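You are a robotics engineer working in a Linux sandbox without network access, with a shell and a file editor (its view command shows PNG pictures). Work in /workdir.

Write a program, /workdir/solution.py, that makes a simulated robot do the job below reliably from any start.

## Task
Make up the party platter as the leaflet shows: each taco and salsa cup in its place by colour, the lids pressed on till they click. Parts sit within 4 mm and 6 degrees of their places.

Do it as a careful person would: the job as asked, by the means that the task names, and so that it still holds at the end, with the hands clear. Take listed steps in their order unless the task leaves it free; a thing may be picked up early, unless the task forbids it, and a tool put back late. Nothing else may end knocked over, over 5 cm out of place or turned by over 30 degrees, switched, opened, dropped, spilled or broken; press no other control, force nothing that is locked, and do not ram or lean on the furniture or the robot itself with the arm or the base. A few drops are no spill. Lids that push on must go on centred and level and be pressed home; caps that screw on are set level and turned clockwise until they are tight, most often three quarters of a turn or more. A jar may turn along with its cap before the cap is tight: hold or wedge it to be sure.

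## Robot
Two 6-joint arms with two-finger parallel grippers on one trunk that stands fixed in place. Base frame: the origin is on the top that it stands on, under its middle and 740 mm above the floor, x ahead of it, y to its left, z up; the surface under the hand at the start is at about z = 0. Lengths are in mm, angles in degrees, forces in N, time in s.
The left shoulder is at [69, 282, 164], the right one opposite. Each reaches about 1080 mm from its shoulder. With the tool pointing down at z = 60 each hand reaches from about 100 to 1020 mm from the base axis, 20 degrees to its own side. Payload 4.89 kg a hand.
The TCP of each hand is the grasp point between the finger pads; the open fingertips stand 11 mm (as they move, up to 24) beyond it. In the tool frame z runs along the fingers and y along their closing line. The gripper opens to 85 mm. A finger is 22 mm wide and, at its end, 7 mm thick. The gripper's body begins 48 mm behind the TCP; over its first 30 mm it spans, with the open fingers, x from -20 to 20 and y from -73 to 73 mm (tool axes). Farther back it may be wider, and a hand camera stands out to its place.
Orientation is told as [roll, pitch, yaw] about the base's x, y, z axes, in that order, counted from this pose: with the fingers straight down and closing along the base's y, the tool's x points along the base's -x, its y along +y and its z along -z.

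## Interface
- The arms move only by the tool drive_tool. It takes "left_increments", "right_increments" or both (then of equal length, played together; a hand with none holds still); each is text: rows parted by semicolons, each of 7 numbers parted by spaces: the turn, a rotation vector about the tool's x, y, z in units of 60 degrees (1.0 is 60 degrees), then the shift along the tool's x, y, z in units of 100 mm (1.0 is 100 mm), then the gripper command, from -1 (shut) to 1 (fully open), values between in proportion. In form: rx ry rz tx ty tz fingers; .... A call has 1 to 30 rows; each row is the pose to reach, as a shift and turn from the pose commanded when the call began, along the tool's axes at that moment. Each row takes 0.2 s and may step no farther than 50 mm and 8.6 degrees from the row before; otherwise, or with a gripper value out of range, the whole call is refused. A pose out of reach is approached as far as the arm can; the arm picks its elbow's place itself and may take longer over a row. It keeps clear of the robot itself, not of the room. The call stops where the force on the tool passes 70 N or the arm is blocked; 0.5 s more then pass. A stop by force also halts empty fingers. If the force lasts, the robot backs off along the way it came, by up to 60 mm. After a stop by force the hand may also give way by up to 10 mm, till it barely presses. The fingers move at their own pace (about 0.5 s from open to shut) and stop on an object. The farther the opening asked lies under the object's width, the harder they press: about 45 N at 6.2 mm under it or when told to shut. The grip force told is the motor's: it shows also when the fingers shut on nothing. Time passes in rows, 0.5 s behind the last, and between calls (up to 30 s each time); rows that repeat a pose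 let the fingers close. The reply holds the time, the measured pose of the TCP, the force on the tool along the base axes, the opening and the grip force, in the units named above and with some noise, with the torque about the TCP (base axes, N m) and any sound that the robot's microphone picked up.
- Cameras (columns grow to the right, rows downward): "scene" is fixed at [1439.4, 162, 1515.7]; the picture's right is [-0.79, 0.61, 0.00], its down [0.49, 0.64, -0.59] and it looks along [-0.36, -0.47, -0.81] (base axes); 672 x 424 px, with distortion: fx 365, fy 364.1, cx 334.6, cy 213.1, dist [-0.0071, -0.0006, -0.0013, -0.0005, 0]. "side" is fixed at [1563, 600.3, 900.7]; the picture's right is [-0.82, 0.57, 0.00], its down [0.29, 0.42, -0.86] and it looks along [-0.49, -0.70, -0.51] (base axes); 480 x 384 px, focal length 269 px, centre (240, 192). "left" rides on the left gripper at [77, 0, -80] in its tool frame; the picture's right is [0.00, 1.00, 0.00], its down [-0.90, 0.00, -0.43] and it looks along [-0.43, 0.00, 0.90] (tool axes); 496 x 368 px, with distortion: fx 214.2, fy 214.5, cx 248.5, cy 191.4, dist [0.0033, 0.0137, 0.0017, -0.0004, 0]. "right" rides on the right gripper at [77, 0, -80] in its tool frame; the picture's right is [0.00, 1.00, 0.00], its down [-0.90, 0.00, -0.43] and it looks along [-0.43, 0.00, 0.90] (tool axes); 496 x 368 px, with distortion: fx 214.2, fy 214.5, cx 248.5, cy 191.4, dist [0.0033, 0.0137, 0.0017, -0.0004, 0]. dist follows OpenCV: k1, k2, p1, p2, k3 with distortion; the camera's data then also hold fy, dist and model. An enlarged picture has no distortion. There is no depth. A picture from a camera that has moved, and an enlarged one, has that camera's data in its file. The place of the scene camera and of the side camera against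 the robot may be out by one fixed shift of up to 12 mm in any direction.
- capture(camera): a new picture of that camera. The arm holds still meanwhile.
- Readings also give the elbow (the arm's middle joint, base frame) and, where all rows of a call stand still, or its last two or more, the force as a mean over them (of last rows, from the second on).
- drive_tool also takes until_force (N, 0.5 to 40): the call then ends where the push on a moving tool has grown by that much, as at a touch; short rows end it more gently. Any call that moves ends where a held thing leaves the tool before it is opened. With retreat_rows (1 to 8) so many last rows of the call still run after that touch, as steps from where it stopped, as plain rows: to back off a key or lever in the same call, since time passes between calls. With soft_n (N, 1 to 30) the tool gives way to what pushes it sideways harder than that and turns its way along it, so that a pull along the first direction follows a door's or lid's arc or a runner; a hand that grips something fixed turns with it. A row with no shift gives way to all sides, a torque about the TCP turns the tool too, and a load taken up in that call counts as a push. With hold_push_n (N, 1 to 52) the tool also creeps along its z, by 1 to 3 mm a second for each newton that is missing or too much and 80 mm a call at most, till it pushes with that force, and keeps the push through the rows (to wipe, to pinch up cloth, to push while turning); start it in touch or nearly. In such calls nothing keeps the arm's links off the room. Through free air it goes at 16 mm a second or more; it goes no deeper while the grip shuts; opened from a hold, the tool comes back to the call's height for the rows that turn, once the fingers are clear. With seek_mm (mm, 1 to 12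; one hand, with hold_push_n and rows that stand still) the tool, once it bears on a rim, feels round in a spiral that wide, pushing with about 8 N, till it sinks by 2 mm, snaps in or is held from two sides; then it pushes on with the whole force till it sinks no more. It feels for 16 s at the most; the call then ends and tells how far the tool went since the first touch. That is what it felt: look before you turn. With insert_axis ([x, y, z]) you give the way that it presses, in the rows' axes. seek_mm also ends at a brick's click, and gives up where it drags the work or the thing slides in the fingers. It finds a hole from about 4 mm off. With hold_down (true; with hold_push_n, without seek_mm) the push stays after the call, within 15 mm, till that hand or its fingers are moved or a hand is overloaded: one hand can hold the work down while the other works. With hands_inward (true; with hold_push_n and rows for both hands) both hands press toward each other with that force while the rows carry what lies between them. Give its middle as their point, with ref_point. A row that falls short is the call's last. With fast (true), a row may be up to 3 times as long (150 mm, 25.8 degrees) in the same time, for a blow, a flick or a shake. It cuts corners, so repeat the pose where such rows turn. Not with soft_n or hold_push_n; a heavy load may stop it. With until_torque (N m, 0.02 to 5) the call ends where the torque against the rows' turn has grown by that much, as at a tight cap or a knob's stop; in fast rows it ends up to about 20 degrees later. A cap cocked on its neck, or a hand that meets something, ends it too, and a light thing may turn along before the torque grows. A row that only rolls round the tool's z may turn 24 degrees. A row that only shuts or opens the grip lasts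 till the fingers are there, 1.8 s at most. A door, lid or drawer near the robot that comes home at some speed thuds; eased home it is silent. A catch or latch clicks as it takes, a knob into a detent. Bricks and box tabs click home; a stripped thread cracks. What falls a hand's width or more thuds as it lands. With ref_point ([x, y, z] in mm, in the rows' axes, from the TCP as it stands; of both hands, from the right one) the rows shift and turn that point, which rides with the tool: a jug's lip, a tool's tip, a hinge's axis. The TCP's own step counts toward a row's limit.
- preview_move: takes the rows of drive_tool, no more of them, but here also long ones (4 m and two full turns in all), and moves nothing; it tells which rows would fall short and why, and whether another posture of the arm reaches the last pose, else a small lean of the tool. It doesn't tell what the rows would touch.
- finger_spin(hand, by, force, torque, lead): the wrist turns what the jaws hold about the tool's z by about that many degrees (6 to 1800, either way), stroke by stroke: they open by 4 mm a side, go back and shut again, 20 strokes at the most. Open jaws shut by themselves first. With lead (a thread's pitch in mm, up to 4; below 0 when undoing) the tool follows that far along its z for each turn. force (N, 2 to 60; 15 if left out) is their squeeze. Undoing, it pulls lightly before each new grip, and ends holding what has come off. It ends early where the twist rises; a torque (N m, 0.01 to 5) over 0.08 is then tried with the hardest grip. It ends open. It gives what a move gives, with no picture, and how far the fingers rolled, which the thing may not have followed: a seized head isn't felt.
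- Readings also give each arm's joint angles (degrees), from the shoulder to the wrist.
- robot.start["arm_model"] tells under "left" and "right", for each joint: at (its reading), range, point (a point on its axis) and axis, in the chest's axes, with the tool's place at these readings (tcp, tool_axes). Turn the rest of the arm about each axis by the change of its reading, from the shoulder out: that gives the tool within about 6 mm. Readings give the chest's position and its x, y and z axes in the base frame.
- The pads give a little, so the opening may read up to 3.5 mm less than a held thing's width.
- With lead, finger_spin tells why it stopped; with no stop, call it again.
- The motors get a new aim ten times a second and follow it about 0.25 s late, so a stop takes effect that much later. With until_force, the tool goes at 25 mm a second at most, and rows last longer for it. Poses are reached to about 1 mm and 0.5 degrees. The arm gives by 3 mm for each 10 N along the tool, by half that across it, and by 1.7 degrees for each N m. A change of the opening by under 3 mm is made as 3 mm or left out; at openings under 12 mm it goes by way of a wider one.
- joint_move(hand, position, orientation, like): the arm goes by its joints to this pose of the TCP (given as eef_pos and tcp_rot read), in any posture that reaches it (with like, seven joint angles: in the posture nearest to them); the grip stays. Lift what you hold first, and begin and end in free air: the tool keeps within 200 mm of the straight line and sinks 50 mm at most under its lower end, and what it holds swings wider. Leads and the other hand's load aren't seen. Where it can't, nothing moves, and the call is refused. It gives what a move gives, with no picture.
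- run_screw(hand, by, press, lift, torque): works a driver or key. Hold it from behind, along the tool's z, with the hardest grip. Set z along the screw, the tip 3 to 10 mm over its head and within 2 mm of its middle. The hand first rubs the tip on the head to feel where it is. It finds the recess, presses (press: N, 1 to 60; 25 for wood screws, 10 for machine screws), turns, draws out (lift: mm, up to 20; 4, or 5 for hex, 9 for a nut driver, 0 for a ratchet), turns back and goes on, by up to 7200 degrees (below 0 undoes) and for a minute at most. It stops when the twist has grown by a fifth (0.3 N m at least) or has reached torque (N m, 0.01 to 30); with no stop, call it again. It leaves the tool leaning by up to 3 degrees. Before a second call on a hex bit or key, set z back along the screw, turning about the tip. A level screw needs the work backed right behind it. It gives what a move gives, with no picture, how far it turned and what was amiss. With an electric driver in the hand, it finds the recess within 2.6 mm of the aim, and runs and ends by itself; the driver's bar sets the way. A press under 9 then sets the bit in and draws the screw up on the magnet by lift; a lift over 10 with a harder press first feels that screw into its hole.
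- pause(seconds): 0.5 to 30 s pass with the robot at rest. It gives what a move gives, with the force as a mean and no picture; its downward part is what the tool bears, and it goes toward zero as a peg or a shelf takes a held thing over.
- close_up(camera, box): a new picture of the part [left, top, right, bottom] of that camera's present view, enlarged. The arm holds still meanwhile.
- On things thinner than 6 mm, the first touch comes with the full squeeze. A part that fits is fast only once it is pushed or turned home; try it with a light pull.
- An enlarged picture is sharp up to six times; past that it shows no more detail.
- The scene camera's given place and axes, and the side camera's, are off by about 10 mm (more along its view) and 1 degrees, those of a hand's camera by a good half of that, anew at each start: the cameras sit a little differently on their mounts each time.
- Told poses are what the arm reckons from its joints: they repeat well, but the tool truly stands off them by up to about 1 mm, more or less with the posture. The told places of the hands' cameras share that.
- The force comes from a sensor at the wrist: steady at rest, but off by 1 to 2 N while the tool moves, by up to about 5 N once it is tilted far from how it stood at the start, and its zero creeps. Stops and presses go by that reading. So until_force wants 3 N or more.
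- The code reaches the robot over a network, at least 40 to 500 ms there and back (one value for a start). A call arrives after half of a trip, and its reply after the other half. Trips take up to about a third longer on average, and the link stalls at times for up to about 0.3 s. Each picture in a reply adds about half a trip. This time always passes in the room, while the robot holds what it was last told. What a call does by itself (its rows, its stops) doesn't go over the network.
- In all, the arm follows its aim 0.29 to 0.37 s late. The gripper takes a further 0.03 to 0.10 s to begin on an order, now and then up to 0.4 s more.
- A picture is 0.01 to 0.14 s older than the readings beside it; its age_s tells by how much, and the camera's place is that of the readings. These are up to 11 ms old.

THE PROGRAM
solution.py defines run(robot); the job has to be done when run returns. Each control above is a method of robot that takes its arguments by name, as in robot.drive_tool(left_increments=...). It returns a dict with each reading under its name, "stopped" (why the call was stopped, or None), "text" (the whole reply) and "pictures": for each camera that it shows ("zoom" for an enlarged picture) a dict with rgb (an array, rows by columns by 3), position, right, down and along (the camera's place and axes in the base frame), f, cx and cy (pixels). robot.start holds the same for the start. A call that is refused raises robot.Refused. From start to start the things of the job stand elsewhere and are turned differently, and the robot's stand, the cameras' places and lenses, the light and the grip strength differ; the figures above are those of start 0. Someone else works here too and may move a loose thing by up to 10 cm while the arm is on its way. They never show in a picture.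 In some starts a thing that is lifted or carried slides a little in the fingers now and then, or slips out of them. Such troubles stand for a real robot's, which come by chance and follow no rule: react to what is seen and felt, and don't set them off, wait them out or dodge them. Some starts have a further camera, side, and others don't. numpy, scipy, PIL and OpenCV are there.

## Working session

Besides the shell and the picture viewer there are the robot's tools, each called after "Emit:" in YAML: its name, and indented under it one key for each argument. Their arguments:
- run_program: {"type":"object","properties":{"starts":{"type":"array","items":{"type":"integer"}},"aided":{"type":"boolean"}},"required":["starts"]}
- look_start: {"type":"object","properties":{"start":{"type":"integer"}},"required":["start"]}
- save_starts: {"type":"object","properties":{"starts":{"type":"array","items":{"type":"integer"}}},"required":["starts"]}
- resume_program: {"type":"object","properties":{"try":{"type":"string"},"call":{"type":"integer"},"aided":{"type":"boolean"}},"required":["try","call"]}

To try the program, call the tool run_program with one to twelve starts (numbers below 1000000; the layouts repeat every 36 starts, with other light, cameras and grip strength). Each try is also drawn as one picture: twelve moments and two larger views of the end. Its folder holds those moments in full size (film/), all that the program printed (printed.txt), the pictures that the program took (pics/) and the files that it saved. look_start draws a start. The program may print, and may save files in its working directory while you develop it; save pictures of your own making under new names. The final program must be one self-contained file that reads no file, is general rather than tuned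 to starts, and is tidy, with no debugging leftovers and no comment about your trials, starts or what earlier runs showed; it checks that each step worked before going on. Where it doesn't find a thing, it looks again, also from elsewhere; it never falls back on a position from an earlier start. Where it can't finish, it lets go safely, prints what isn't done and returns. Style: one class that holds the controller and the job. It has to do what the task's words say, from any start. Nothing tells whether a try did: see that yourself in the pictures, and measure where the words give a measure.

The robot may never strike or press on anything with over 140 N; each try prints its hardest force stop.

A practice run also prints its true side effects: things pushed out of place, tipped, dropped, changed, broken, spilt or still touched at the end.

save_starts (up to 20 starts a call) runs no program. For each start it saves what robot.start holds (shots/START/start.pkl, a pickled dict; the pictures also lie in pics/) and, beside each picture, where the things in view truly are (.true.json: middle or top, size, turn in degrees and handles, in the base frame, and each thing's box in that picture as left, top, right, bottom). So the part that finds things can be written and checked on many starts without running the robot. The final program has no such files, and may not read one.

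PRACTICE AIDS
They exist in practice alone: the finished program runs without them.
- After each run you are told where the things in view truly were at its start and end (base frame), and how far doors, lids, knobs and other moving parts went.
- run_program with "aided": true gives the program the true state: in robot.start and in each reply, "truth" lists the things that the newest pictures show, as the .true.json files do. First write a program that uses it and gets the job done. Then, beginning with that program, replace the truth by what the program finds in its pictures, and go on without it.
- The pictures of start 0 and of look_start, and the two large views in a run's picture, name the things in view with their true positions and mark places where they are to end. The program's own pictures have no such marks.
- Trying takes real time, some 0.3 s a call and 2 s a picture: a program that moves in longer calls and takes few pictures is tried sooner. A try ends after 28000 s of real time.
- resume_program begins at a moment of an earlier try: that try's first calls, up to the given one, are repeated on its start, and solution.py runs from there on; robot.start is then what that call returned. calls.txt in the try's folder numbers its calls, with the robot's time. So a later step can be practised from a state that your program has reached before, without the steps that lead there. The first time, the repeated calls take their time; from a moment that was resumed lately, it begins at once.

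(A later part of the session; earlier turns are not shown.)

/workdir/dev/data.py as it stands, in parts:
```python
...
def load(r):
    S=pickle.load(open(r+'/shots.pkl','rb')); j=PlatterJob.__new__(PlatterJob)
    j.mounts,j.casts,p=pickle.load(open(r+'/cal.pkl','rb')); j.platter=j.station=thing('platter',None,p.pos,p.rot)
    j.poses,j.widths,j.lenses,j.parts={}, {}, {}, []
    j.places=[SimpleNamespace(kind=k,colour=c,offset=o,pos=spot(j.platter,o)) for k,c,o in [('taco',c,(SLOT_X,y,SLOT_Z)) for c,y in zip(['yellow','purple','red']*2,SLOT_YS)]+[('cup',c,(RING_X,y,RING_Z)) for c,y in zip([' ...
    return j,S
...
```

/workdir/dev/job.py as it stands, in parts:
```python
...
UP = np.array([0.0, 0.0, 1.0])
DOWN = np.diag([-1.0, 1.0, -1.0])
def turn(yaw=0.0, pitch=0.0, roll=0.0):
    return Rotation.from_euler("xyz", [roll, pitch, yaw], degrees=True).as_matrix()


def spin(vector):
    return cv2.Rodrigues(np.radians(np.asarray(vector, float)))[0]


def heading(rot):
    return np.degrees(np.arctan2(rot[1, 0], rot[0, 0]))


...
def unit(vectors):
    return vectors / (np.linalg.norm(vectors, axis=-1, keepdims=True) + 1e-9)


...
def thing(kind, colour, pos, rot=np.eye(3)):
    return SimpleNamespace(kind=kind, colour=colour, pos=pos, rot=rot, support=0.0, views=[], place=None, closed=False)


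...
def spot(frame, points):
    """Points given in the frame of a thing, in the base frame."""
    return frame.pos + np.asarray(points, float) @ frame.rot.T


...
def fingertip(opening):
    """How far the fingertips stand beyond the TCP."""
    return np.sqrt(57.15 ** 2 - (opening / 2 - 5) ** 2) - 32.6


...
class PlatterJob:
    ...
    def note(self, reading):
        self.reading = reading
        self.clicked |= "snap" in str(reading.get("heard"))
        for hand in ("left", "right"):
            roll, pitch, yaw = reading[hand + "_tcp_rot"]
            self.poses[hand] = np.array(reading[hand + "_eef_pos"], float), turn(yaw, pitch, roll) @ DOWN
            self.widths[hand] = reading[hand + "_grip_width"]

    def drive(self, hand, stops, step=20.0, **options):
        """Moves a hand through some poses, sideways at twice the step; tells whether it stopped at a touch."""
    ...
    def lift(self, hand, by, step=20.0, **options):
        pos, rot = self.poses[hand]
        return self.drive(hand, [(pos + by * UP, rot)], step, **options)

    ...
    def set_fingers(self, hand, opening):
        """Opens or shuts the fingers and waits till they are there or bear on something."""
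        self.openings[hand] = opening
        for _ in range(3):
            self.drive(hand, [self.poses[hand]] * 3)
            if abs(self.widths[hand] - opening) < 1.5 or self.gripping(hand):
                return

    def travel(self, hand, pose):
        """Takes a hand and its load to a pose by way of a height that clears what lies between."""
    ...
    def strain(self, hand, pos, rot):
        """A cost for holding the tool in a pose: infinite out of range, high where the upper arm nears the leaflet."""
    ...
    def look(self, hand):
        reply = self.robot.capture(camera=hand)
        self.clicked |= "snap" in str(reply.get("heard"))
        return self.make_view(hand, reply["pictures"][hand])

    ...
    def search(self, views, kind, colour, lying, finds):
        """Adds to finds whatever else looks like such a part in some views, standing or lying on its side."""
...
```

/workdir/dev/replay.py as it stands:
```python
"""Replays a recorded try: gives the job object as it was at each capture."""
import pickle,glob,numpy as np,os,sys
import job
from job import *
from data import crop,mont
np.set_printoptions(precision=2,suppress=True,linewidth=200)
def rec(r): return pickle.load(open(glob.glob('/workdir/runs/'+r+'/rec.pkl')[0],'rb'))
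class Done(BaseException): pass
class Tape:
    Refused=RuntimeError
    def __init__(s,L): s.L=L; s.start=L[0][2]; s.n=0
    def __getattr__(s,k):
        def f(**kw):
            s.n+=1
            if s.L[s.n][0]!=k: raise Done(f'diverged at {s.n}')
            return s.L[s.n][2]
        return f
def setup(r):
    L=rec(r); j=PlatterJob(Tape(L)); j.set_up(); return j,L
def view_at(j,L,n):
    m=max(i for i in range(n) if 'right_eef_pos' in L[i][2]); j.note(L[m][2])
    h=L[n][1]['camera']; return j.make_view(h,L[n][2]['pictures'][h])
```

View /tmp/a.png

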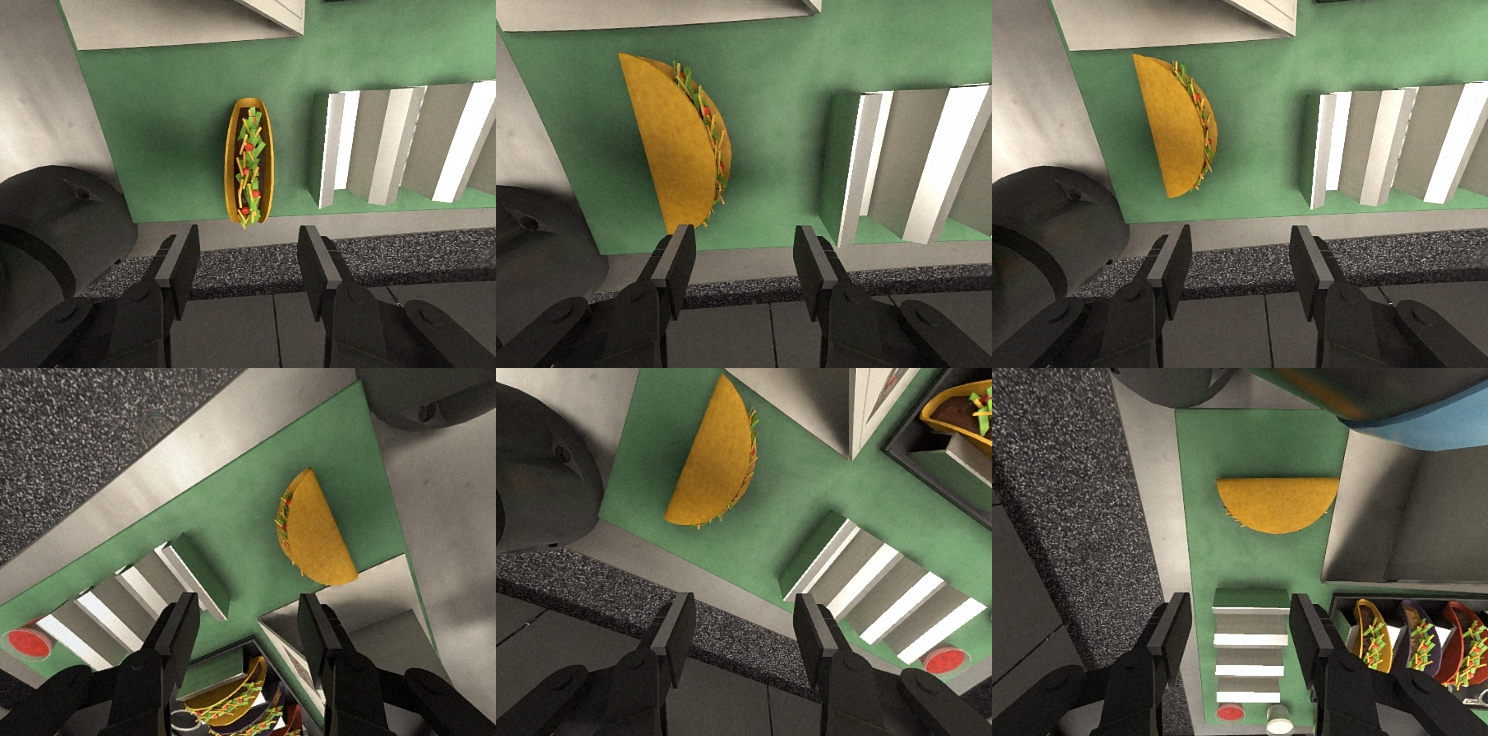

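```bash
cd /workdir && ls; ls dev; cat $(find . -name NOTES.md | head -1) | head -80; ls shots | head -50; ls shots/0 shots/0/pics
```

```text
NOTES.md
__pycache__
ba.py
dev
dump.py
dump2.py
e1.py
e2.py
geo.py
kin.py
m25.npy
m25b.npy
mont.py
pics
runs
sh.py
shots
solution.py
start0
tg.py
v
vlib.py
xlib.py
data.py
det.pkl
job.py
job_v1.py
job_v2.py
job_v3.py
job_v4.py
mk.sh
moves.py
rec.py
replay.py
room.py
see.py
shift.py
stats.py
t1.py
t10.py
t11.py
t12.py
t13.py
t14.py
t15.py
t16.py
t17.py
t18.py
t19.py
t2.py
t20.py
t21.py
t22.py
t23.py
t24.py
t25.py
t26.py
t27.py
t28.py
t29.py
t3.py
t30.py
t4.py
t40.py
t5.py
t6.py
t7.py
t8.py
t9.py
t_cal.py
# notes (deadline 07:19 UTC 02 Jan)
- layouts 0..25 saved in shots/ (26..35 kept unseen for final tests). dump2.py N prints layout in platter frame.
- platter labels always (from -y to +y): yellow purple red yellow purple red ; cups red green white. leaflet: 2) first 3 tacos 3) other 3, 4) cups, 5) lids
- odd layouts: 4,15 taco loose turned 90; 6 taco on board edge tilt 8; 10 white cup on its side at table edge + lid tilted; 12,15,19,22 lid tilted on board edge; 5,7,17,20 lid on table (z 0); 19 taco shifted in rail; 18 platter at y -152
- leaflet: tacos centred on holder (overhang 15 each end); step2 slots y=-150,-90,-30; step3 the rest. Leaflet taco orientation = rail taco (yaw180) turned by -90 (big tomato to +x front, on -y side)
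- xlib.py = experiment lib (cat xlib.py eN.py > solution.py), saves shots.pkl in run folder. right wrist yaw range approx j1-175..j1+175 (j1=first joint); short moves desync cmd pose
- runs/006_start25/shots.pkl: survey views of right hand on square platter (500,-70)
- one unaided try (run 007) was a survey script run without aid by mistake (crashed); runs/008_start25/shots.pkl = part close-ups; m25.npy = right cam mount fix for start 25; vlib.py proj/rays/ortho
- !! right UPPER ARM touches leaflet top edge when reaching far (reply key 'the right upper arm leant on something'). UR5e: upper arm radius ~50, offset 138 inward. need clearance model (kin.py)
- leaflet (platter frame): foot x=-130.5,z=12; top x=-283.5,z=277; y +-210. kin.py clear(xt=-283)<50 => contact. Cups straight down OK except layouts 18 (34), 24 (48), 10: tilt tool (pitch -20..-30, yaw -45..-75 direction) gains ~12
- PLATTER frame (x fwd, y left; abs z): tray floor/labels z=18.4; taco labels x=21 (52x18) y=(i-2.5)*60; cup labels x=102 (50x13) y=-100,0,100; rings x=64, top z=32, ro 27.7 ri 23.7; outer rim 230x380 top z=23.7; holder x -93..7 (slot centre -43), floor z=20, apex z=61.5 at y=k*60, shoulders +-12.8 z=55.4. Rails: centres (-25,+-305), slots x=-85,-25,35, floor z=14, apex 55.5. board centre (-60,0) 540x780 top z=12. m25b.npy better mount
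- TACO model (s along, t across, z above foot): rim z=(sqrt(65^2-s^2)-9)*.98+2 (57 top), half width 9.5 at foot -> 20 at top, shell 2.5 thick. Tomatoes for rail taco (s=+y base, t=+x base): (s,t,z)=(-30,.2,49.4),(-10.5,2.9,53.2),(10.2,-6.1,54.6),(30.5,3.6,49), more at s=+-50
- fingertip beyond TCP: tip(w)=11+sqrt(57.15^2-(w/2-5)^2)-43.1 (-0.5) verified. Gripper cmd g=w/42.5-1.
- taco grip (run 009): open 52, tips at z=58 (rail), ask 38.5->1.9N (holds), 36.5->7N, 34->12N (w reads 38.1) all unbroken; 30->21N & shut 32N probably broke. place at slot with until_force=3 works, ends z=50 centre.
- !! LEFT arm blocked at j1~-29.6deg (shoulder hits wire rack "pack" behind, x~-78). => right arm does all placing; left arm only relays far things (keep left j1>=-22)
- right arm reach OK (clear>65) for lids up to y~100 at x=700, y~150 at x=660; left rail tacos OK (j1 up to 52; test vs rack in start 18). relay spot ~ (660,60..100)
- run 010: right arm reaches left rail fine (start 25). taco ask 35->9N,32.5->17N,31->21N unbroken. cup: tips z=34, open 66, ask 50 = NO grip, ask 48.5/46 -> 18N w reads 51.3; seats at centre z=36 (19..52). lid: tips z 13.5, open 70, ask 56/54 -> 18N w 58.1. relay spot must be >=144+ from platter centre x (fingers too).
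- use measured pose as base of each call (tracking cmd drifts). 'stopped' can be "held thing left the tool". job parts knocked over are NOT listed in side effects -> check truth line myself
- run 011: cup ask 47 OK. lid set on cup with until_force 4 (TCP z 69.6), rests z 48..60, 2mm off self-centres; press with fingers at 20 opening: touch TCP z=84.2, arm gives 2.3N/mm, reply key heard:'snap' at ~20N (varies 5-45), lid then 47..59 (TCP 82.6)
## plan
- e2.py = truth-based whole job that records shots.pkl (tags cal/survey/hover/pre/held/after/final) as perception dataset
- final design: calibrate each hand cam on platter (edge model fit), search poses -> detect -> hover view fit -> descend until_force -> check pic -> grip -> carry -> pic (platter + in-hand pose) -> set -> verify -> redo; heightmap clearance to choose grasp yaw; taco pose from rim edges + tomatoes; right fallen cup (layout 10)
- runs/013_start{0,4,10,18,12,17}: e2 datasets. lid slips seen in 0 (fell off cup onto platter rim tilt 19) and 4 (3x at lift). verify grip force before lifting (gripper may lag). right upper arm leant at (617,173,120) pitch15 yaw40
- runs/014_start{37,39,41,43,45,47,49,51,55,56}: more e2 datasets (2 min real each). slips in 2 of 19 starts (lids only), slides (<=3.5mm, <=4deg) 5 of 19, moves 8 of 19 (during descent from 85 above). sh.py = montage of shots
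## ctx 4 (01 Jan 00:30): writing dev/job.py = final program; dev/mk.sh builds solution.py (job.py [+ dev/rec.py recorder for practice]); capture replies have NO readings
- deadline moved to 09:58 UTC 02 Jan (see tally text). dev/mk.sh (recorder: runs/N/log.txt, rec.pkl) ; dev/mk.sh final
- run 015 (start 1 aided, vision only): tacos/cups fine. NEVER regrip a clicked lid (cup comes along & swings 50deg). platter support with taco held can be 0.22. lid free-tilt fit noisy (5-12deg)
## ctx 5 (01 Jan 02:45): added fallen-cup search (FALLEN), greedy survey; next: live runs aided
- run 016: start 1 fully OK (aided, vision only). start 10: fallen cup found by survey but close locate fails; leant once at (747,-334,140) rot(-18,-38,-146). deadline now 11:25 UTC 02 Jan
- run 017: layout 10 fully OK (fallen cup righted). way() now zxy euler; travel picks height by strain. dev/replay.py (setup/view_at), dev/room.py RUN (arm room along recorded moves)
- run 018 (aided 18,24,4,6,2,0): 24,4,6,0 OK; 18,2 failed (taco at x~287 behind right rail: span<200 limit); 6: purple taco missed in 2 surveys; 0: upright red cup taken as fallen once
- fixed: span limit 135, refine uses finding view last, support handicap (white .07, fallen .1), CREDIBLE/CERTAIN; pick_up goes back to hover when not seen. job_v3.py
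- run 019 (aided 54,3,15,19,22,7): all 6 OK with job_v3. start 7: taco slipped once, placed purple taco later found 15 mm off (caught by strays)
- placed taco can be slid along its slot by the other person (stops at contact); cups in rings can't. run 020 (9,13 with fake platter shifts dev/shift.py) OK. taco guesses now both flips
0
1
10
11
12
13
14
15
16
17
18
19
2
20
21
22
23
24
25
3
4
5
6
7
8
9
shots/0:
pics
start.pkl

shots/0/pics:
000_left.json
000_left.png
000_left.true.json
000_right.json
000_right.png
000_right.true.json
000_scene.json
000_scene.png
000_scene.true.json
000_side.json
000_side.png
000_side.true.json
```

```bash
cd /workdir && cat > dev/t41.py <<'E'
import json,glob,os
for s in sorted(os.listdir('shots'),key=int):
    T={}
    for f in glob.glob(f'shots/{s}/pics/*.true.json')+glob.glob(f'shots/{s}/*.true.json'):
        d=json.load(open(f)); d=d if isinstance(d,list) else d.get('things',d)
        for t in d: T[(t['name'],tuple(t.get('centre',t.get('top',[0]))))]=t
    odd=[(k[0],k[1],t.get('tilt'),t.get('yaw')) for k,t in T.items() if k[0].endswith('taco') and (abs(k[1][2]-43)>0.9 or t.get('tilt',0)>2)]
    print(s,odd)
E
python3 dev/t41.py; grep -h "locate" runs/0*/printed.txt | grep -v False | awk '{print $3,$4}' | sort | uniq -c; ls runs | wc -l
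```

```text
0 [('yellow taco', (337.0, -359.0, 41.0), 0, 176.0)]
1 []
2 [('yellow taco', (287.0, -365.0, 41.0), 0, -7.0)]
3 [('yellow taco', (344.0, -364.0, 41.0), 0, -13.0)]
4 [('yellow taco', (357.0, -412.0, 41.0), 0, 92.0)]
5 []
6 [('purple taco', (573.0, 328.0, 36.0), 8, 146.0)]
7 [('yellow taco', (341.0, -395.0, 41.0), 0, -16.0)]
8 [('yellow taco', (357.0, -368.0, 41.0), 0, -175.0)]
9 []
10 []
11 [('yellow taco', (355.0, -399.0, 41.0), 1, -173.0)]
12 []
13 []
14 [('yellow taco', (321.0, -365.0, 41.0), 0, 179.0)]
15 [('yellow taco', (358.0, -457.0, 41.0), 0, -106.0)]
16 []
17 []
18 [('yellow taco', (286.0, -448.0, 41.0), 0, 166.0)]
19 []
20 []
21 [('yellow taco', (349.0, -384.0, 41.0), 0, 14.0)]
22 [('yellow taco', (352.0, -363.0, 41.0), 0, -174.0)]
23 []
24 []
25 []
      3 cup green
      2 cup red
      2 cup white
      5 lid None
      2 taco purple
51
```

```bash
cd /workdir
cd dev && cat > t42.py <<'E'
from replay import *
import base64
j,L=setup('021_start38')
st={k:getattr(j,k) for k in ('lenses','mounts','casts','platter','station','places')}
print(j.station.pos,heading(j.station.rot))
pickle.dump(st,open('state38.pkl','wb'))
print(L[100][2].keys())
E
python3 t42.py
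cat > xr.py <<'E'


# ---- experiment harness
import pickle as _pk
class _R:
    def __init__(s, r): s.r = r; s.Refused = r.Refused; s.log = [('start', {}, r.start)]; s.truth = r.start.get('truth'); s.n = 0
    def __getattr__(s, k):
        def f(**kw):
            out = getattr(s.r, k)(**kw); s.log.append((k, kw, out)); s.n += 1
            s.truth = out.get('truth') or s.truth
            for key in out:
                if 'leant' in key: print('!!! LEANT', s.n, key, out[key])
            if out.get('heard'): print('!!! heard', s.n, out['heard'])
            return out
        return f
def resumed(robot, state, cls=PlatterJob):
    j = cls.__new__(cls); j.robot = _R(robot); j.poses, j.widths, j.openings = {}, {}, {}; j.clicked = False
    j.note(robot.start); j.openings = {h: round(j.widths[h]) for h in j.widths}
    j.working = 'right'; j.load = None; j.parts = []; j.surveys = 0
    vars(j).update(_pk.load(open(state, 'rb')))
    return j
def show(j, tag, name='yellow taco', cam=None):
    if cam: j.robot.capture(camera=cam)
    else: j.look('right')
    T = [(t['centre'], t.get('tilt'), t['yaw']) for t in j.robot.truth if t['name'] == name and np.linalg.norm(np.array(t['centre']) - j.poses['right'][0]) < 150]
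    r = j.reading
    print(j.robot.n, tag, T, r['right_eef_pos'], r['right_tcp_rot'], 'w', r['right_grip_width'], 'f', r['right_gripper_force'], r['right_ft_force'])
E
cat > x1.py <<'E'
def run(robot):
    j = resumed(robot, '/workdir/dev/state38.pkl'); h = 'right'
    try:
        rot_t = turn(-2 + 90) @ turn(0, 0, 79)
        print(rot_t[:, 2])
        foot = np.array([235, -323, 26.]) - 28.5 * rot_t[:, 2]
        rot = turn(-92) @ DOWN
        mid = foot + 29 * rot_t[:, 2]
        pos = np.r_[mid[:2], 14.5 + fingertip(55)]
        j.openings[h] = 75
        print('strain', j.strain(h, pos, rot))
        j.travel(h, (pos + 85 * UP, rot)); show(j, 'hover')
        j.drive(h, [(pos + 28 * UP, rot)]); print(j.drive(h, [(pos, rot)], 5, until_force=4)); show(j, 'down')
        for w in (62, 58, 55, 52):
            j.set_fingers(h, w); show(j, f'ask {w}')
            if j.reading['right_gripper_force'] > 6: break
        j.lift(h, 80); show(j, 'lifted')
        for s in (20, 40):
            r2 = spin([0, -s, 0]) @ rot
            j.travel(h, (np.array([470, -358, 150.]), r2)); show(j, f'slant {s}')
    finally:
        _pk.dump(j.robot.log, open('rec.pkl', 'wb'))
E
cat job.py xr.py x1.py > ../solution.py
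```

```text
[486.84 -53.83   0.  ] -3.2232907966072513
dict_keys(['stopped', 'text', 't', 'left_eef_pos', 'left_tcp_rot', 'left_ft_force', 'left_moment', 'left_grip_width', 'left_gripper_force', 'left_joint angles', 'left_elbow', 'right_eef_pos', 'right_tcp_rot', 'right_ft_force', 'right_moment', 'right_grip_width', 'right_gripper_force', 'right_joint angles', 'right_elbow', "right joints allow a turn about the tool's z of", 'chest position', 'chest axes', 'truth', 'pictures'])
```

Emit:
resume_program:
  try: "021_start38"
  call: 100
  aided: true

```text
start 38: the program crashed; ended at 194 s after 1 calls; force stops 0; side effects: none; picture: runs/022_start38/film.png
truly, at the start (base frame, mm): party platter middle [487.0, -55.0, 37.0], turned 87.0 degrees; yellow taco middle [287.0, -365.0, 41.0], turned -7.0 degrees; purple taco middle [539.0, 247.0, 43.0], turned 177.0 degrees; red taco middle [420.0, 254.0, 43.0], turned 177.0 degrees; yellow taco middle [505.0, -362.0, 43.0], turned 177.0 degrees; purple taco middle [445.0, -358.0, 43.0], turned 177.0 degrees; red taco middle [480.0, 251.0, 43.0], turned 177.0 degrees; red salsa cup middle [589.0, -397.0, 29.0], turned 41.0 degrees; green salsa cup middle [638.0, -224.0, 29.0], turned 87.0 degrees; white salsa cup middle [633.0, -309.0, 29.0], turned 87.0 degrees; cup lid middle [685.0, 21.0, 18.0], turned 111.0 degrees; cup lid middle [661.0, 180.0, 18.0], turned 87.0 degrees; cup lid middle [651.0, 294.0, 18.0], turned -128.0 degrees; taco rail middle [480.0, 251.0, 34.0], turned 177.0 degrees; green prep board middle [427.0, -52.0, 6.0], turned 87.0 degrees; platter leaflet middle [261.0, -42.0, 145.0], turned 87.0 degrees
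truly, at the end (base frame, mm): party platter middle [487.0, -55.0, 37.0], turned 87.0 degrees; yellow taco middle [235.0, -323.0, 26.0], turned -2.0 degrees; purple taco middle [539.0, 247.0, 43.0], turned 177.0 degrees; red taco middle [420.0, 254.0, 43.0], turned 177.0 degrees; yellow taco middle [436.0, -203.0, 50.0], turned 87.0 degrees; purple taco middle [438.0, -144.0, 50.0], turned 87.0 degrees; red taco middle [443.0, -83.0, 50.0], turned 87.0 degrees; red salsa cup middle [589.0, -397.0, 29.0], turned 41.0 degrees; green salsa cup middle [638.0, -224.0, 29.0], turned 87.0 degrees; white salsa cup middle [633.0, -309.0, 29.0], turned 87.0 degrees; cup lid middle [685.0, 21.0, 18.0], turned 111.0 degrees; cup lid middle [661.0, 180.0, 18.0], turned 87.0 degrees; cup lid middle [651.0, 294.0, 18.0], turned -128.0 degrees; taco rail middle [445.0, -358.0, 34.0], turned 177.0 degrees; loose red shirt middle [378.0, 497.0, 44.0], its own corners (two of the hem, then the upper outer ends) [[473.0, 507.0, 5.0], [368.0, 478.0, 2.0], [458.0, 627.0, 12.0], [448.0, 438.0, 1.0]], the middle of its top edge [267.0, 530.0, 5.0], 12% lying open; platter leaflet middle [261.0, -42.0, 145.0], turned 87.0 degrees
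[ 0.9810292  -0.03425829  0.190809  ]
strain inf
Traceback (most recent call last):
  File "solution.py", line 1138, in run
    j.travel(h, (pos + 85 * UP, rot)); show(j, 'hover')
    ~~~~~~~~^^^^^^^^^^^^^^^^^^^^^^^^^
  File "solution.py", line 294, in travel
    self.drive(hand, route + [pose])
    ~~~~~~~~~~^^^^^^^^^^^^^^^^^^^^^^
  File "solution.py", line 255, in drive
    raise Setback(stopped)
<run_path>.Setback: stopped in row 17 (right hand): the arm was blocked (arm near the robot's body); the commanded pose is now the measured one
```

```bash
cd /workdir/dev && cat > t43.py <<'E'
from replay import *
L=rec('022_start38')
print(L[-1][2]['text'])
print(L[0][2]['text'])
E
python3 t43.py; ls ../runs/022_start38/film; cat ../kin.py | head -60
```

```text
t: 193.9
left_eef_pos: [560.1, 480.1, 259.9]
left_tcp_rot: [0.3, -0.2, 0.1]
left_ft_force: [-0.4, -0.8, -0.2]
left_moment: [0.1, -0.1, -0.01]
left_grip_width: 85.0
left_gripper_force: 0.1
left_joint angles: [-22.2, 0.3, 0.0, 102.5, 103.2, 90.2, -22.1]
left_elbow: [65.0, 414.1, 589.1]
right_eef_pos: [236.2, -322.8, 192.6]
right_tcp_rot: [0.0, 0.0, -92.1]
right_ft_force: [0.0, -0.4, 0.5]
right_moment: [0.02, 0.02, -0.02]
right_grip_width: 75.7
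right_gripper_force: 0.1
right_joint angles: [-12.9, -53.4, 0.0, 140.9, 87.4, 90.0, 79.2]
right_elbow: [-270.9, -337.1, 417.2]
right hand out of reach, approached as far as the arm can: row 17 (row 17: the arm would meet the robot's body; short by 5.0 mm and 0.0 degrees)
right joints allow a turn about the tool's z of: [90.0, -250.0]
chest position: [-0.1, 0.1, 164.0]
chest axes: [[1.0, 0.0, 0.0], [0.0, 1.0, 0.0], [0.0, 0.0, 1.0]]
stops so far: 1
stopped in row 17 (right hand): the arm was blocked (arm near the robot's body); the commanded pose is now the measured one
t: 190.0
left_eef_pos: [560.1, 480.1, 259.9]
left_tcp_rot: [0.3, -0.2, 0.1]
left_ft_force: [-0.1, -0.8, 0.0]
left_moment: [0.11, -0.05, -0.01]
left_grip_width: 85.0
left_gripper_force: 0.0
left_joint angles: [-22.2, 0.3, 0.0, 102.5, 103.2, 90.2, -22.1]
left_elbow: [65.0, 414.1, 589.1]
right_eef_pos: [257.9, -362.6, 199.9]
right_tcp_rot: [-0.1, 0.0, -3.0]
right_ft_force: [0.2, -0.4, 0.3]
right_moment: [0.05, 0.05, -0.01]
right_grip_width: 52.3
right_gripper_force: 0.1
right_joint angles: [-24.3, -52.0, 0.0, 139.6, 87.6, 90.0, -21.3]
right_elbow: [-243.1, -275.9, 424.9]
right joints allow a turn about the tool's z of: [190.0, -150.0]
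chest position: [-0.1, 0.1, 164.0]
chest axes: [[1.0, 0.0, 0.0], [0.0, 1.0, 0.0], [0.0, 0.0, 1.0]]
00_0s.png
01_17s.png
02_31s.png
03_54s.png
04_67s.png
05_81s.png
06_103s.png
07_116s.png
08_129s.png
09_157s.png
10_176s.png
11_194s.png
import numpy as np
from scipy.spatial.transform import Rotation as Rot
R0=np.diag([-1.,1.,-1.])
def rpy(r=0,p=0,y=0): return Rot.from_euler('xyz',[r,p,y],degrees=True).as_matrix()@R0
def upper(side,p,R):
    """side=-1 right, +1 left"""
    base=np.array([60,420*side,164.]); w=np.array(p)-242*R[:,2]-base
    j1=np.arctan2(w[1],w[0])+side*np.arcsin(133.7/np.hypot(w[0],w[1]))
    f=np.array([np.cos(j1),np.sin(j1),0]); n=np.array([-np.sin(j1),np.cos(j1),0])
    a=np.cross(R[:,2],n); a/=np.linalg.norm(a)
    w1=w-100*a; r,h=w1@f,w1[2]; d=np.hypot(r,h)
    el=np.arctan2(h,r)+np.arccos(np.clip((425**2+d*d-392**2)/(2*425*d),-1,1))
    sh=base-side*138*n
    return sh,f*np.cos(el)+np.array([0,0,np.sin(el)]),np.degrees(j1),90-np.degrees(el),d
def clear(side,p,R,P=(500,-70),yaw=0,xt=-323.5):
    sh,u,j1,tilt,d=upper(side,p,R); a=np.radians(yaw)
    y=np.linspace(-210,210,85); E=np.stack([P[0]+xt*np.cos(a)-y*np.sin(a),P[1]+xt*np.sin(a)+y*np.cos(a),277+0*y],1)-sh
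    return np.linalg.norm(E-np.outer(E@u,u),axis=1).min(),j1,tilt
if __name__=='__main__':
    print(upper(-1,[542.5,-143.4,319.6],rpy())[2:],upper(1,[597,321.4,303.7],rpy())[2:])
    P=np.array([500,-70,0])
    for d,R in [([200,-305,150],rpy(0,-20,140)),([160,-305,100],rpy(0,-40,140)),([35,-405,110],rpy(0,-30,90)),([35,-305,130],rpy(0,25,0)),([130,88,70],rpy(0,-25,0)),([207,88,90],rpy(0,15,0)),([130,0,90],rpy(0,-35,140))]:
        print(d,np.round(clear(-1,P+d,R),1))
    print()
    for p in [(709,-400,45),(706,-191,45),(700,-300,45),(660,-300,45),(600,-400,45),(566,-170,45),(566,30,45),(535,-375,70),(744,-323,30)]:
        print(p,np.round(clear(-1,p,rpy()),1),[round(clear(-1,p,rpy(0,-t,0))[0]) for t in (10,20,30)])
    for p in [(668,-327,45),(635,-407,45),(596,-517,45),(690,-400,45),(500,-460,70)]:
        print(18,p,np.round(clear(-1,p,rpy(),(485,-152),-4),1),[round(clear(-1,p,rpy(0,-t,0),(485,-152),-4)[0]) for t in (10,20,30)])
    for p in [(566,-170,60),(560,-255,60),(707,0,30),(700,280,30),(640,400,30),(455,-100,70)]:
        print('L',p,np.round(clear(1,p,rpy()),1))
```

```bash
cd /workdir/dev && cat > x2.py <<'E'
def rows(j, h, poses):
    base, axes = j.poses[h]
    return ";".join(" ".join(f"{v:.5f}" for v in (*Rotation.from_matrix(axes.T @ rot).as_rotvec(degrees=True) / 60, *(pos - base) @ axes / 100, 0.5)) for pos, rot in poses)
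def run(robot):
    j = resumed(robot, '/workdir/dev/state38.pkl'); h = 'right'; out = []
    for x in (190, 210, 230, 250, 270):
        for y in (-280, -330, -380, -430, -480):
            for yaw in (-90, 0, 90):
                rot = turn(yaw) @ DOWN
                zs = (200, 160, 120, 80, 56, 36)
                poses = [(np.array([330., y, 200]), rot)] + [(np.array([x, y, z], float), rot) for z in zs]
                try: r = robot.preview_move(right_increments=rows(j, h, poses))
                except robot.Refused as e: r = {'text': 'REF ' + str(e)}
                out.append((x, y, yaw, r['text']))
    print(out[0]); print(out[40])
    _pk.dump(out, open('prev.pkl', 'wb'))
E
cat job.py xr.py x2.py > ../solution.py
```

```text
(no output)
```

Emit:
resume_program:
  try: "021_start38"
  call: 100
  aided: true

```text
start 38: the program ran to its end; ended at 202 s after 75 calls; force stops 0; side effects: none; picture: runs/023_start38/film.png
truly, at the start (base frame, mm): party platter middle [487.0, -55.0, 37.0], turned 87.0 degrees; yellow taco middle [287.0, -365.0, 41.0], turned -7.0 degrees; purple taco middle [539.0, 247.0, 43.0], turned 177.0 degrees; red taco middle [420.0, 254.0, 43.0], turned 177.0 degrees; yellow taco middle [505.0, -362.0, 43.0], turned 177.0 degrees; purple taco middle [445.0, -358.0, 43.0], turned 177.0 degrees; red taco middle [480.0, 251.0, 43.0], turned 177.0 degrees; red salsa cup middle [589.0, -397.0, 29.0], turned 41.0 degrees; green salsa cup middle [638.0, -224.0, 29.0], turned 87.0 degrees; white salsa cup middle [633.0, -309.0, 29.0], turned 87.0 degrees; cup lid middle [685.0, 21.0, 18.0], turned 111.0 degrees; cup lid middle [661.0, 180.0, 18.0], turned 87.0 degrees; cup lid middle [651.0, 294.0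, 18.0], turned -128.0 degrees; taco rail middle [480.0, 251.0, 34.0], turned 177.0 degrees; green prep board middle [427.0, -52.0, 6.0], turned 87.0 degrees; platter leaflet middle [261.0, -42.0, 145.0], turned 87.0 degrees
truly, at the end (base frame, mm): party platter middle [487.0, -55.0, 37.0], turned 87.0 degrees; yellow taco middle [235.0, -323.0, 26.0], turned -2.0 degrees; purple taco middle [539.0, 247.0, 43.0], turned 177.0 degrees; red taco middle [420.0, 254.0, 43.0], turned 177.0 degrees; yellow taco middle [436.0, -203.0, 50.0], turned 87.0 degrees; purple taco middle [438.0, -144.0, 50.0], turned 87.0 degrees; red taco middle [443.0, -83.0, 50.0], turned 87.0 degrees; red salsa cup middle [589.0, -397.0, 29.0], turned 41.0 degrees; green salsa cup middle [638.0, -224.0, 29.0], turned 87.0 degrees; white salsa cup middle [633.0, -309.0, 29.0], turned 87.0 degrees; cup lid middle [685.0, 21.0, 18.0], turned 111.0 degrees; cup lid middle [661.0, 180.0, 18.0], turned 87.0 degrees; cup lid middle [651.0, 294.0, 18.0], turned -128.0 degrees; taco rail middle [445.0, -358.0, 34.0], turned 177.0 degrees; loose red shirt middle [378.0, 497.0, 44.0], its own corners (two of the hem, then the upper outer ends) [[473.0, 507.0, 5.0], [368.0, 478.0, 2.0], [458.0, 627.0, 12.0], [448.0, 438.0, 1.0]], the middle of its top edge [267.0, 530.0, 5.0], 12% lying open; taco rail middle [480.0, 251.0, 34.0], turned 177.0 degrees
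(190, -280, -90, "right hand would fall short: row 3, 4, 5, 6, 7 (row 3: the arm would meet the robot's body; short by 16.0 mm and 0.0 degrees; no clear posture reaches the last pose from here; it does with the tool turned by [0.0, 15.0, 0.0] degrees about the base axes)")
(230, -430, 0, "right hand would fall short: row 2, 3, 4, 5, 6, 7 (row 2: the arm would meet the robot's body; short by 37.0 mm and 0.0 degrees; no clear posture reaches the last pose from here; it does with the tool turned by [0.0, 15.0, 0.0] degrees about the base axes)")
```

```bash
cd /workdir/dev && cat > t44.py <<'E'
from replay import *
import re
out=pickle.load(open('../runs/023_start38/prev.pkl','rb'))
zs=(200,160,120,80,56,36)
def model(pos,rot,side=-1):
    base = np.array([60, 420 * side, 164])
    wrist = pos - 242 * rot[:, 2] - base
    swing = np.arctan2(wrist[1], wrist[0]) + side * np.arcsin(133.7 / max(np.hypot(*wrist[:2]), 134))
    ahead, across = turn(np.degrees(swing)).T[:2]
    link = unit(np.cross(rot[:, 2], across))
    o, up = (wrist - 100 * link) @ ahead, (wrist - 100 * link)[2]
    span=np.hypot(o,up)
    slope = np.arctan2(up, o) + np.arccos((425 ** 2 + span ** 2 - 392 ** 2) / (2 * 425 * span))
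    return np.degrees(swing),o,span,np.degrees(slope)-90
for x,y,yaw,t in out:
    m=re.search(r'short: row ([\d, ]+)\((.*?);',t)
    bad=[int(v) for v in m.group(1).split(',')] if m else []
    s=''
    for i,z in enumerate(zs):
        sw,o,sp,sl=model(np.array([x,y,z],float),turn(yaw)@DOWN)
        s+=f" {'X' if i+2 in bad else '.'}{sl:3.0f}/{sp:3.0f}"
    print(x,y,yaw,f'sw{sw:4.0f} out{o:4.0f}',s,m.group(2)[7:50] if m else '')
E
python3 t44.py
```

```text
190 -280 -90 sw   3 out  36  . 56/280 X 57/241 X 56/201 X 54/162 X 52/139 X 48/120 the arm would meet the robot's body
190 -280 0 sw   3 out  36  . 56/280 . 57/241 X 56/201 X 54/162 X 52/139 X 48/120 the arm would meet the robot's body
190 -280 90 sw   3 out  36  . 56/280 X 57/241 X 56/201 X 54/162 X 52/139 X 48/120 the arm would meet the robot's body
190 -330 -90 sw -23 out -16  X 67/278 X 69/239 X 71/199 X 73/159 X 73/135 X 74/115 the arm would meet the robot's body
190 -330 0 sw -23 out -16  X 67/278 X 69/239 X 71/199 X 73/159 X 73/135 X 74/115 the arm would meet the robot's body
190 -330 90 sw -23 out -16  X 67/278 X 69/239 X 71/199 X 73/159 X 73/135 X 74/115 the arm would meet the robot's body
190 -380 -90 sw -62 out -75  X 78/288 X 83/250 X 87/212 X 93/175 X 96/154 X100/136 the arm would meet the robot's body
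190 -380 0 sw -62 out -75  X 78/288 X 83/250 X 87/212 X 93/175 X 96/154 X100/136 the arm would meet the robot's body
190 -380 90 sw -62 out -75  X 78/288 X 83/250 X 87/212 X 93/175 X 96/154 X100/136 the arm would meet the robot's body
190 -430 -90 sw -91 out -91  X 81/293 X 86/255 X 91/218 X 97/182 X102/162 X106/146 the arm would meet the robot's body
190 -430 0 sw -91 out -91  X 81/293 X 86/255 X 91/218 X 97/182 X102/162 X106/146 the arm would meet the robot's body
190 -430 90 sw -91 out -91  X 81/293 X 86/255 X 91/218 X 97/182 X102/162 X106/146 the arm would meet the robot's body
190 -480 -90 sw -94 out -49  X 74/282 X 77/243 X 81/204 X 84/165 X 87/143 X 89/124 the arm would meet the robot's body
190 -480 0 sw -94 out -49  X 74/282 X 77/243 X 81/204 X 84/165 X 87/143 X 89/124 the arm would meet the robot's body
190 -480 90 sw -94 out -49  X 74/282 X 77/243 X 81/204 X 84/165 X 87/143 X 89/124 the arm would meet the robot's body
210 -280 -90 sw   2 out  56  . 52/284 . 52/244 . 51/206 X 48/168 X 45/145 X 40/127 the arm would meet the robot's body
210 -280 0 sw   2 out  56  . 52/284 . 52/244 X 51/206 X 48/168 X 45/145 X 40/127 the arm would meet the robot's body
210 -280 90 sw   2 out  56  . 52/284 . 52/244 . 51/206 X 48/168 X 45/145 X 40/127 the arm would meet the robot's body
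210 -330 -90 sw -19 out  13  X 61/278 X 62/238 X 63/198 X 63/159 X 61/135 X 59/115 the arm would meet the robot's body
210 -330 0 sw -19 out  13  . 61/278 . 62/238 X 63/198 X 63/159 X 61/135 X 59/115 the arm would meet the robot's body
210 -330 90 sw -19 out  13  X 61/278 X 62/238 X 63/198 X 63/159 X 61/135 X 59/115 the arm would meet the robot's body
210 -380 -90 sw -45 out -21  X 68/279 X 71/239 X 73/199 X 75/159 X 76/136 X 76/116 the arm would meet the robot's body
210 -380 0 sw -45 out -21  X 68/279 X 71/239 X 73/199 X 75/159 X 76/136 X 76/116 the arm would meet the robot's body
210 -380 90 sw -45 out -21  X 68/279 X 71/239 X 73/199 X 75/159 X 76/136 X 76/116 the arm would meet the robot's body
210 -430 -90 sw -67 out -31  X 70/280 X 73/240 X 76/200 X 78/161 X 80/138 X 81/118 the arm would meet the robot's body
210 -430 0 sw -67 out -31  X 70/280 X 73/240 X 76/200 X 78/161 X 80/138 X 81/118 the arm would meet the robot's body
210 -430 90 sw -67 out -31  X 70/280 X 73/240 X 76/200 X 78/161 X 80/138 X 81/118 the arm would meet the robot's body
210 -480 -90 sw -78 out  -9  X 66/278 X 68/238 X 70/198 X 71/158 X 71/134 X 70/114 the arm would meet the robot's body
210 -480 0 sw -78 out  -9  X 66/278 X 68/238 X 70/198 X 71/158 X 71/134 X 70/114 the arm would meet the robot's body
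210 -480 90 sw -78 out  -9  X 66/278 X 68/238 X 70/198 X 71/158 X 71/134 X 70/114 the arm would meet the robot's body
230 -280 -90 sw   2 out  75  . 48/288 . 48/250 . 46/212 . 42/175 . 38/154 X 34/136 the arm would meet the robot's body
230 -280 0 sw   2 out  75  . 48/288 . 48/250 . 46/212 X 42/175 X 38/154 X 34/136 the arm would meet the robot's body
230 -280 90 sw   2 out  75  . 48/288 . 48/250 . 46/212 . 42/175 . 38/154 X 34/136 the arm would meet the robot's body
230 -330 -90 sw -16 out  38  . 56/281 X 56/241 X 56/202 X 54/163 X 51/139 X 48/120 the arm would meet the robot's body
230 -330 0 sw -16 out  38  . 56/281 . 56/241 X 56/202 X 54/163 X 51/139 X 48/120 the arm would meet the robot's body
230 -330 90 sw -16 out  38  . 56/281 X 56/241 X 56/202 X 54/163 X 51/139 X 48/120 the arm would meet the robot's body
230 -380 -90 sw -37 out  12  X 61/278 X 63/238 X 63/198 X 63/158 X 62/135 X 60/115 the arm would meet the robot's body
230 -380 0 sw -37 out  12  . 61/278 X 63/238 X 63/198 X 63/158 X 62/135 X 60/115 the arm would meet the robot's body
230 -380 90 sw -37 out  12  X 61/278 X 63/238 X 63/198 X 63/158 X 62/135 X 60/115 the arm would meet the robot's body
230 -430 -90 sw -55 out   5  X 63/278 X 64/238 X 65/198 X 65/158 X 64/134 X 63/114 the arm would meet the robot's body
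230 -430 0 sw -55 out   5  X 63/278 X 64/238 X 65/198 X 65/158 X 64/134 X 63/114 the arm would meet the robot's body
230 -430 90 sw -55 out   5  X 63/278 X 64/238 X 65/198 X 65/158 X 64/134 X 63/114 the arm would meet the robot's body
230 -480 -90 sw -67 out  21  X 59/279 X 61/239 X 61/199 X 60/159 X 58/136 X 55/116 the arm would meet the robot's body
230 -480 0 sw -67 out  21  X 59/279 X 61/239 X 61/199 X 60/159 X 58/136 X 55/116 the arm would meet the robot's body
230 -480 90 sw -67 out  21  X 59/279 X 61/239 X 61/199 X 60/159 X 58/136 X 55/116 the arm would meet the robot's body
250 -280 -90 sw   2 out  94  . 44/294 . 43/256 . 41/219 . 36/184 . 32/164 X 27/148 the arm would meet the robot's body
250 -280 0 sw   2 out  94  . 44/294 . 43/256 . 41/219 . 36/184 . 32/164 X 27/148 the arm would meet the robot's body
250 -280 90 sw   2 out  94  . 44/294 . 43/256 . 41/219 . 36/184 . 32/164 X 27/148 the arm would meet the robot's body
250 -330 -90 sw -14 out  62  . 51/285 . 51/246 . 49/208 . 46/170 X 42/148 X 38/130 the arm would meet the robot's body
250 -330 0 sw -14 out  62  . 51/285 . 51/246 X 49/208 X 46/170 X 42/148 X 38/130 the arm would meet the robot's body
250 -330 90 sw -14 out  62  . 51/285 . 51/246 . 49/208 . 46/170 X 42/148 X 38/130 the arm would meet the robot's body
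250 -380 -90 sw -32 out  41  . 55/281 . 56/241 X 55/202 X 53/163 X 50/140 X 46/121 the arm would meet the robot's body
250 -380 0 sw -32 out  41  . 55/281 . 56/241 X 55/202 X 53/163 X 50/140 X 46/121 the arm would meet the robot's body
250 -380 90 sw -32 out  41  . 55/281 . 56/241 X 55/202 X 53/163 X 50/140 X 46/121 the arm would meet the robot's body
250 -430 -90 sw -48 out  35  X 56/280 X 57/241 X 57/201 X 55/162 X 52/139 X 49/119 the arm would meet the robot's body
250 -430 0 sw -48 out  35  X 56/280 X 57/241 X 57/201 X 55/162 X 52/139 X 49/119 the arm would meet the robot's body
250 -430 90 sw -48 out  35  X 56/280 X 57/241 X 57/201 X 55/162 X 52/139 X 49/119 the arm would meet the robot's body
250 -480 -90 sw -60 out  48  . 54/282 . 54/243 X 53/204 X 50/165 X 47/142 X 44/124 the arm would meet the robot's body
250 -480 0 sw -60 out  48  . 54/282 . 54/243 X 53/204 X 50/165 X 47/142 X 44/124 the arm would meet the robot's body
250 -480 90 sw -60 out  48  . 54/282 . 54/243 . 53/204 . 50/165 X 47/142 X 44/124 the arm would meet the robot's body
270 -280 -90 sw   2 out 114  . 40/300 . 39/264 . 36/229 . 31/195 . 27/176 . 22/161 
270 -280 0 sw   2 out 114  . 40/300 . 39/264 . 36/229 . 31/195 . 27/176 . 22/161 
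270 -280 90 sw   2 out 114  . 40/300 . 39/264 . 36/229 . 31/195 . 27/176 . 22/161 
270 -330 -90 sw -13 out  85  . 46/291 . 45/253 . 43/216 . 39/180 . 35/159 X 30/142 the arm would meet the robot's body
270 -330 0 sw -13 out  85  . 46/291 . 45/253 . 43/216 . 39/180 X 35/159 X 30/142 the arm would meet the robot's body
270 -330 90 sw -13 out  85  . 46/291 . 45/253 . 43/216 . 39/180 . 35/159 X 30/142 the arm would meet the robot's body
270 -380 -90 sw -28 out  67  . 50/286 . 50/247 . 48/209 . 44/172 X 41/150 X 36/132 the arm would meet the robot's body
270 -380 0 sw -28 out  67  . 50/286 . 50/247 . 48/209 X 44/172 X 41/150 X 36/132 the arm would meet the robot's body
270 -380 90 sw -28 out  67  . 50/286 . 50/247 . 48/209 . 44/172 X 41/150 X 36/132 the arm would meet the robot's body
270 -430 -90 sw -42 out  62  . 51/285 . 51/246 . 49/208 . 46/170 X 42/148 X 38/130 the arm would meet the robot's body
270 -430 0 sw -42 out  62  . 51/285 . 51/246 . 49/208 . 46/170 X 42/148 X 38/130 the arm would meet the robot's body
270 -430 90 sw -42 out  62  . 51/285 . 51/246 . 49/208 . 46/170 X 42/148 X 38/130 the arm would meet the robot's body
270 -480 -90 sw -54 out  73  . 49/287 . 48/249 . 46/211 . 43/174 X 39/152 X 34/135 the arm would meet the robot's body
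270 -480 0 sw -54 out  73  . 49/287 . 48/249 . 46/211 . 43/174 X 39/152 X 34/135 the arm would meet the robot's body
270 -480 90 sw -54 out  73  . 49/287 . 48/249 . 46/211 . 43/174 X 39/152 X 34/135 the arm would meet the robot's body
```

```bash
cd /workdir/dev && sed -n 13,45p ../runs/021_start44/log.txt | cut -c1-110; sed -i "s/021_start38/021_start44/; s/state38/state44/; s/^print(L.*//" t42.py && python3 t42.py
```

```text
41   locate taco yellow True [  35 -305   13] d0.2 s0.77 T0 err[-0.3 -0.4 -0.5] T0/0 y-0
43   locate taco yellow True [  35 -305   14] d0.4 s0.81 T0 err[-0.  -0.7  0.2] T0/0 y-0
46   locate taco yellow True [  35 -305   14] d0.1 s0.76 T0 err[ 0.  -0.8  0.1] T0/0 y-0
47 grip right yaw 90 lean 0 cost 4 w 38.1 f 9.4 [ 0.6 -0.  67.1]
49   held [-1.3  0.4  0.6] err[-0.1 -0.7 -0. ] T0/1 y-0
49   platter True [0.5 0.3 0. ] s0.40
51   down right [ -43 -150   21] True dz -0.5 True
54   locate taco yellow True [ -43 -150   21] d0.4 s0.80 T0 err[-0.4 -0.9 -0. ] T0/0 y-0
54 seated True [-0.2  0.4 -0. ]
56   locate taco purple True [ -25 -305   13] d0.6 s0.73 T0 err[-0.1 -0.  -0.6] T0/0 y-0
58   locate taco purple True [ -25 -305   13] d0.1 s0.77 T0 err[-0.  -0.1 -0.6] T0/0 y-0
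61   locate taco purple True [ -25 -305   14] d0.1 s0.70 T0 err[ 0.1 -0.3 -0.5] T0/0 y-0
62 grip right yaw 90 lean 0 cost -8 w 38.1 f 10.7 [-0.3 -0.  67.3]
64   held [-0.6  0.3  0.9] err[ 1.1 -0.5 -1.5] T0/1 y-0
64   platter True [0.5 0.3 0. ] s0.27
66   down right [-43 -90  21] True dz -1.5 True
69   locate taco purple True [-44 -90  21] d1.3 s0.71 T0 err[-0.  -1.  -0.2] T0/0 y-0
69 seated True [-1.   0.4 -0.2]
71   locate taco red True [-25 305  14] d0.0 s0.73 T0 err[ 0.3 -0.8 -0.4] T0/0 y0
73   locate taco red True [-25 304  14] d0.3 s0.82 T0 err[ 0.4 -1.  -0.2] T0/0 y-0
76   locate taco red True [-25 304  14] d0.2 s0.76 T0 err[ 0.4 -1.2 -0.3] T0/0 y-0
77 grip right yaw 90 lean 0 cost 4 w 38.1 f 9.6 [ 0.3  0.  67.1]
80   held [-0.6  0.4  0.4] err[ 0.4 -0.7 -0.3] T0/1 y0
80   platter True [-0.1  0.1  0. ] s0.26
82   down right [-43 -30  21] True dz -0.9 True
85   locate taco red True [-43 -30  21] d0.7 s0.82 T0 err[-0.3 -0.3 -0.1] T0/0 y-0
85 seated True [-0.3  0.1 -0.1]
87   locate taco yellow True [-143 -298   12] d0.2 s0.79 T0 err[-0.  -0.5  0.4] T0/0 y-0
89   locate taco yellow True [-143 -299   13] d0.3 s0.76 T0 err[ 0.1 -0.8  0.5] T0/0 y-0
92   locate taco yellow True [-143 -299   12] d0.2 s0.74 T0 err[ 0.  -1.1  0.4] T0/0 y-0
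93 grip right yaw 95 lean 0 cost -5 w 38.1 f 11.3 [ 0.4  0.  67.7]
95   held [-1.6  0.4  1.2] err[ 0.5 -0.9 -0.3] T0/1 y-0
95   platter True [0.1 0.4 0. ] s0.25
[500.07 -70.41   0.  ] -0.07848375362057035
```

```bash
cd /workdir/dev && cat > x3.py <<'E'
def truth_taco(j, near, toward):
    j.look('right')
    t = min((t for t in j.robot.truth if t['name'] == 'yellow taco'), key=lambda t: np.linalg.norm(np.array(t['centre'])[:2] - near[:2]))
    yaw = t['yaw'] if np.cos(np.radians(t['yaw'] - toward)) > 0 else t['yaw'] + 180
    rot = turn(yaw + 90) @ turn(0, 0, t.get('tilt', 0))
    return thing('taco', 'yellow', np.array(t['centre']) - 28.5 * rot[:, 2], rot)
def run(robot):
    j = resumed(robot, '/workdir/dev/state44.pkl'); h = 'right'; j.openings[h] = 35
    try:
        # lay it down, top toward +x
        rot = spin([0, 30, 0]) @ turn(90) @ DOWN
        foot = np.array([305, -375, 17.])
        pos = foot - 67 * rot[:, 2]
        j.travel(h, (pos + 60 * UP, rot)); j.drive(h, [(pos, rot)], 5); j.set_fingers(h, 85); j.drive(h, [(pos - 80 * rot[:, 2], rot)])
        j.travel(h, (np.array([335, -375, 150.]), turn(-90) @ DOWN))
        p = truth_taco(j, foot, 0); show(j, 'lying')
        mid = spot(p, 29 * UP)
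        rot = turn(heading(p.rot) + 180) @ DOWN
        pos = np.r_[mid[:2], 14.5 + fingertip(55)]
        j.openings[h] = 75
        print('strain', j.strain(h, pos, rot), pos)
        j.travel(h, (pos + 85 * UP, rot))
        j.drive(h, [(pos + 28 * UP, rot)]); print(j.drive(h, [(pos, rot)], 5, until_force=4)); show(j, 'down')
        for w in (63, 60, 57, 54, 51):
            j.set_fingers(h, w); show(j, f'ask {w}')
            if j.reading['right_gripper_force'] > 6: break
        j.lift(h, 80); show(j, 'lifted')
        for s in (20, 40):
            r2 = spin([0, -s, 0]) @ turn(-90) @ DOWN
            j.travel(h, (np.array([520, -375, 150.]), r2)); show(j, f'slant {s}')
    finally:
        _pk.dump(j.robot.log, open('rec.pkl', 'wb'))
E
cat job.py xr.py x3.py > ../solution.py
```

```text
(no output)
```

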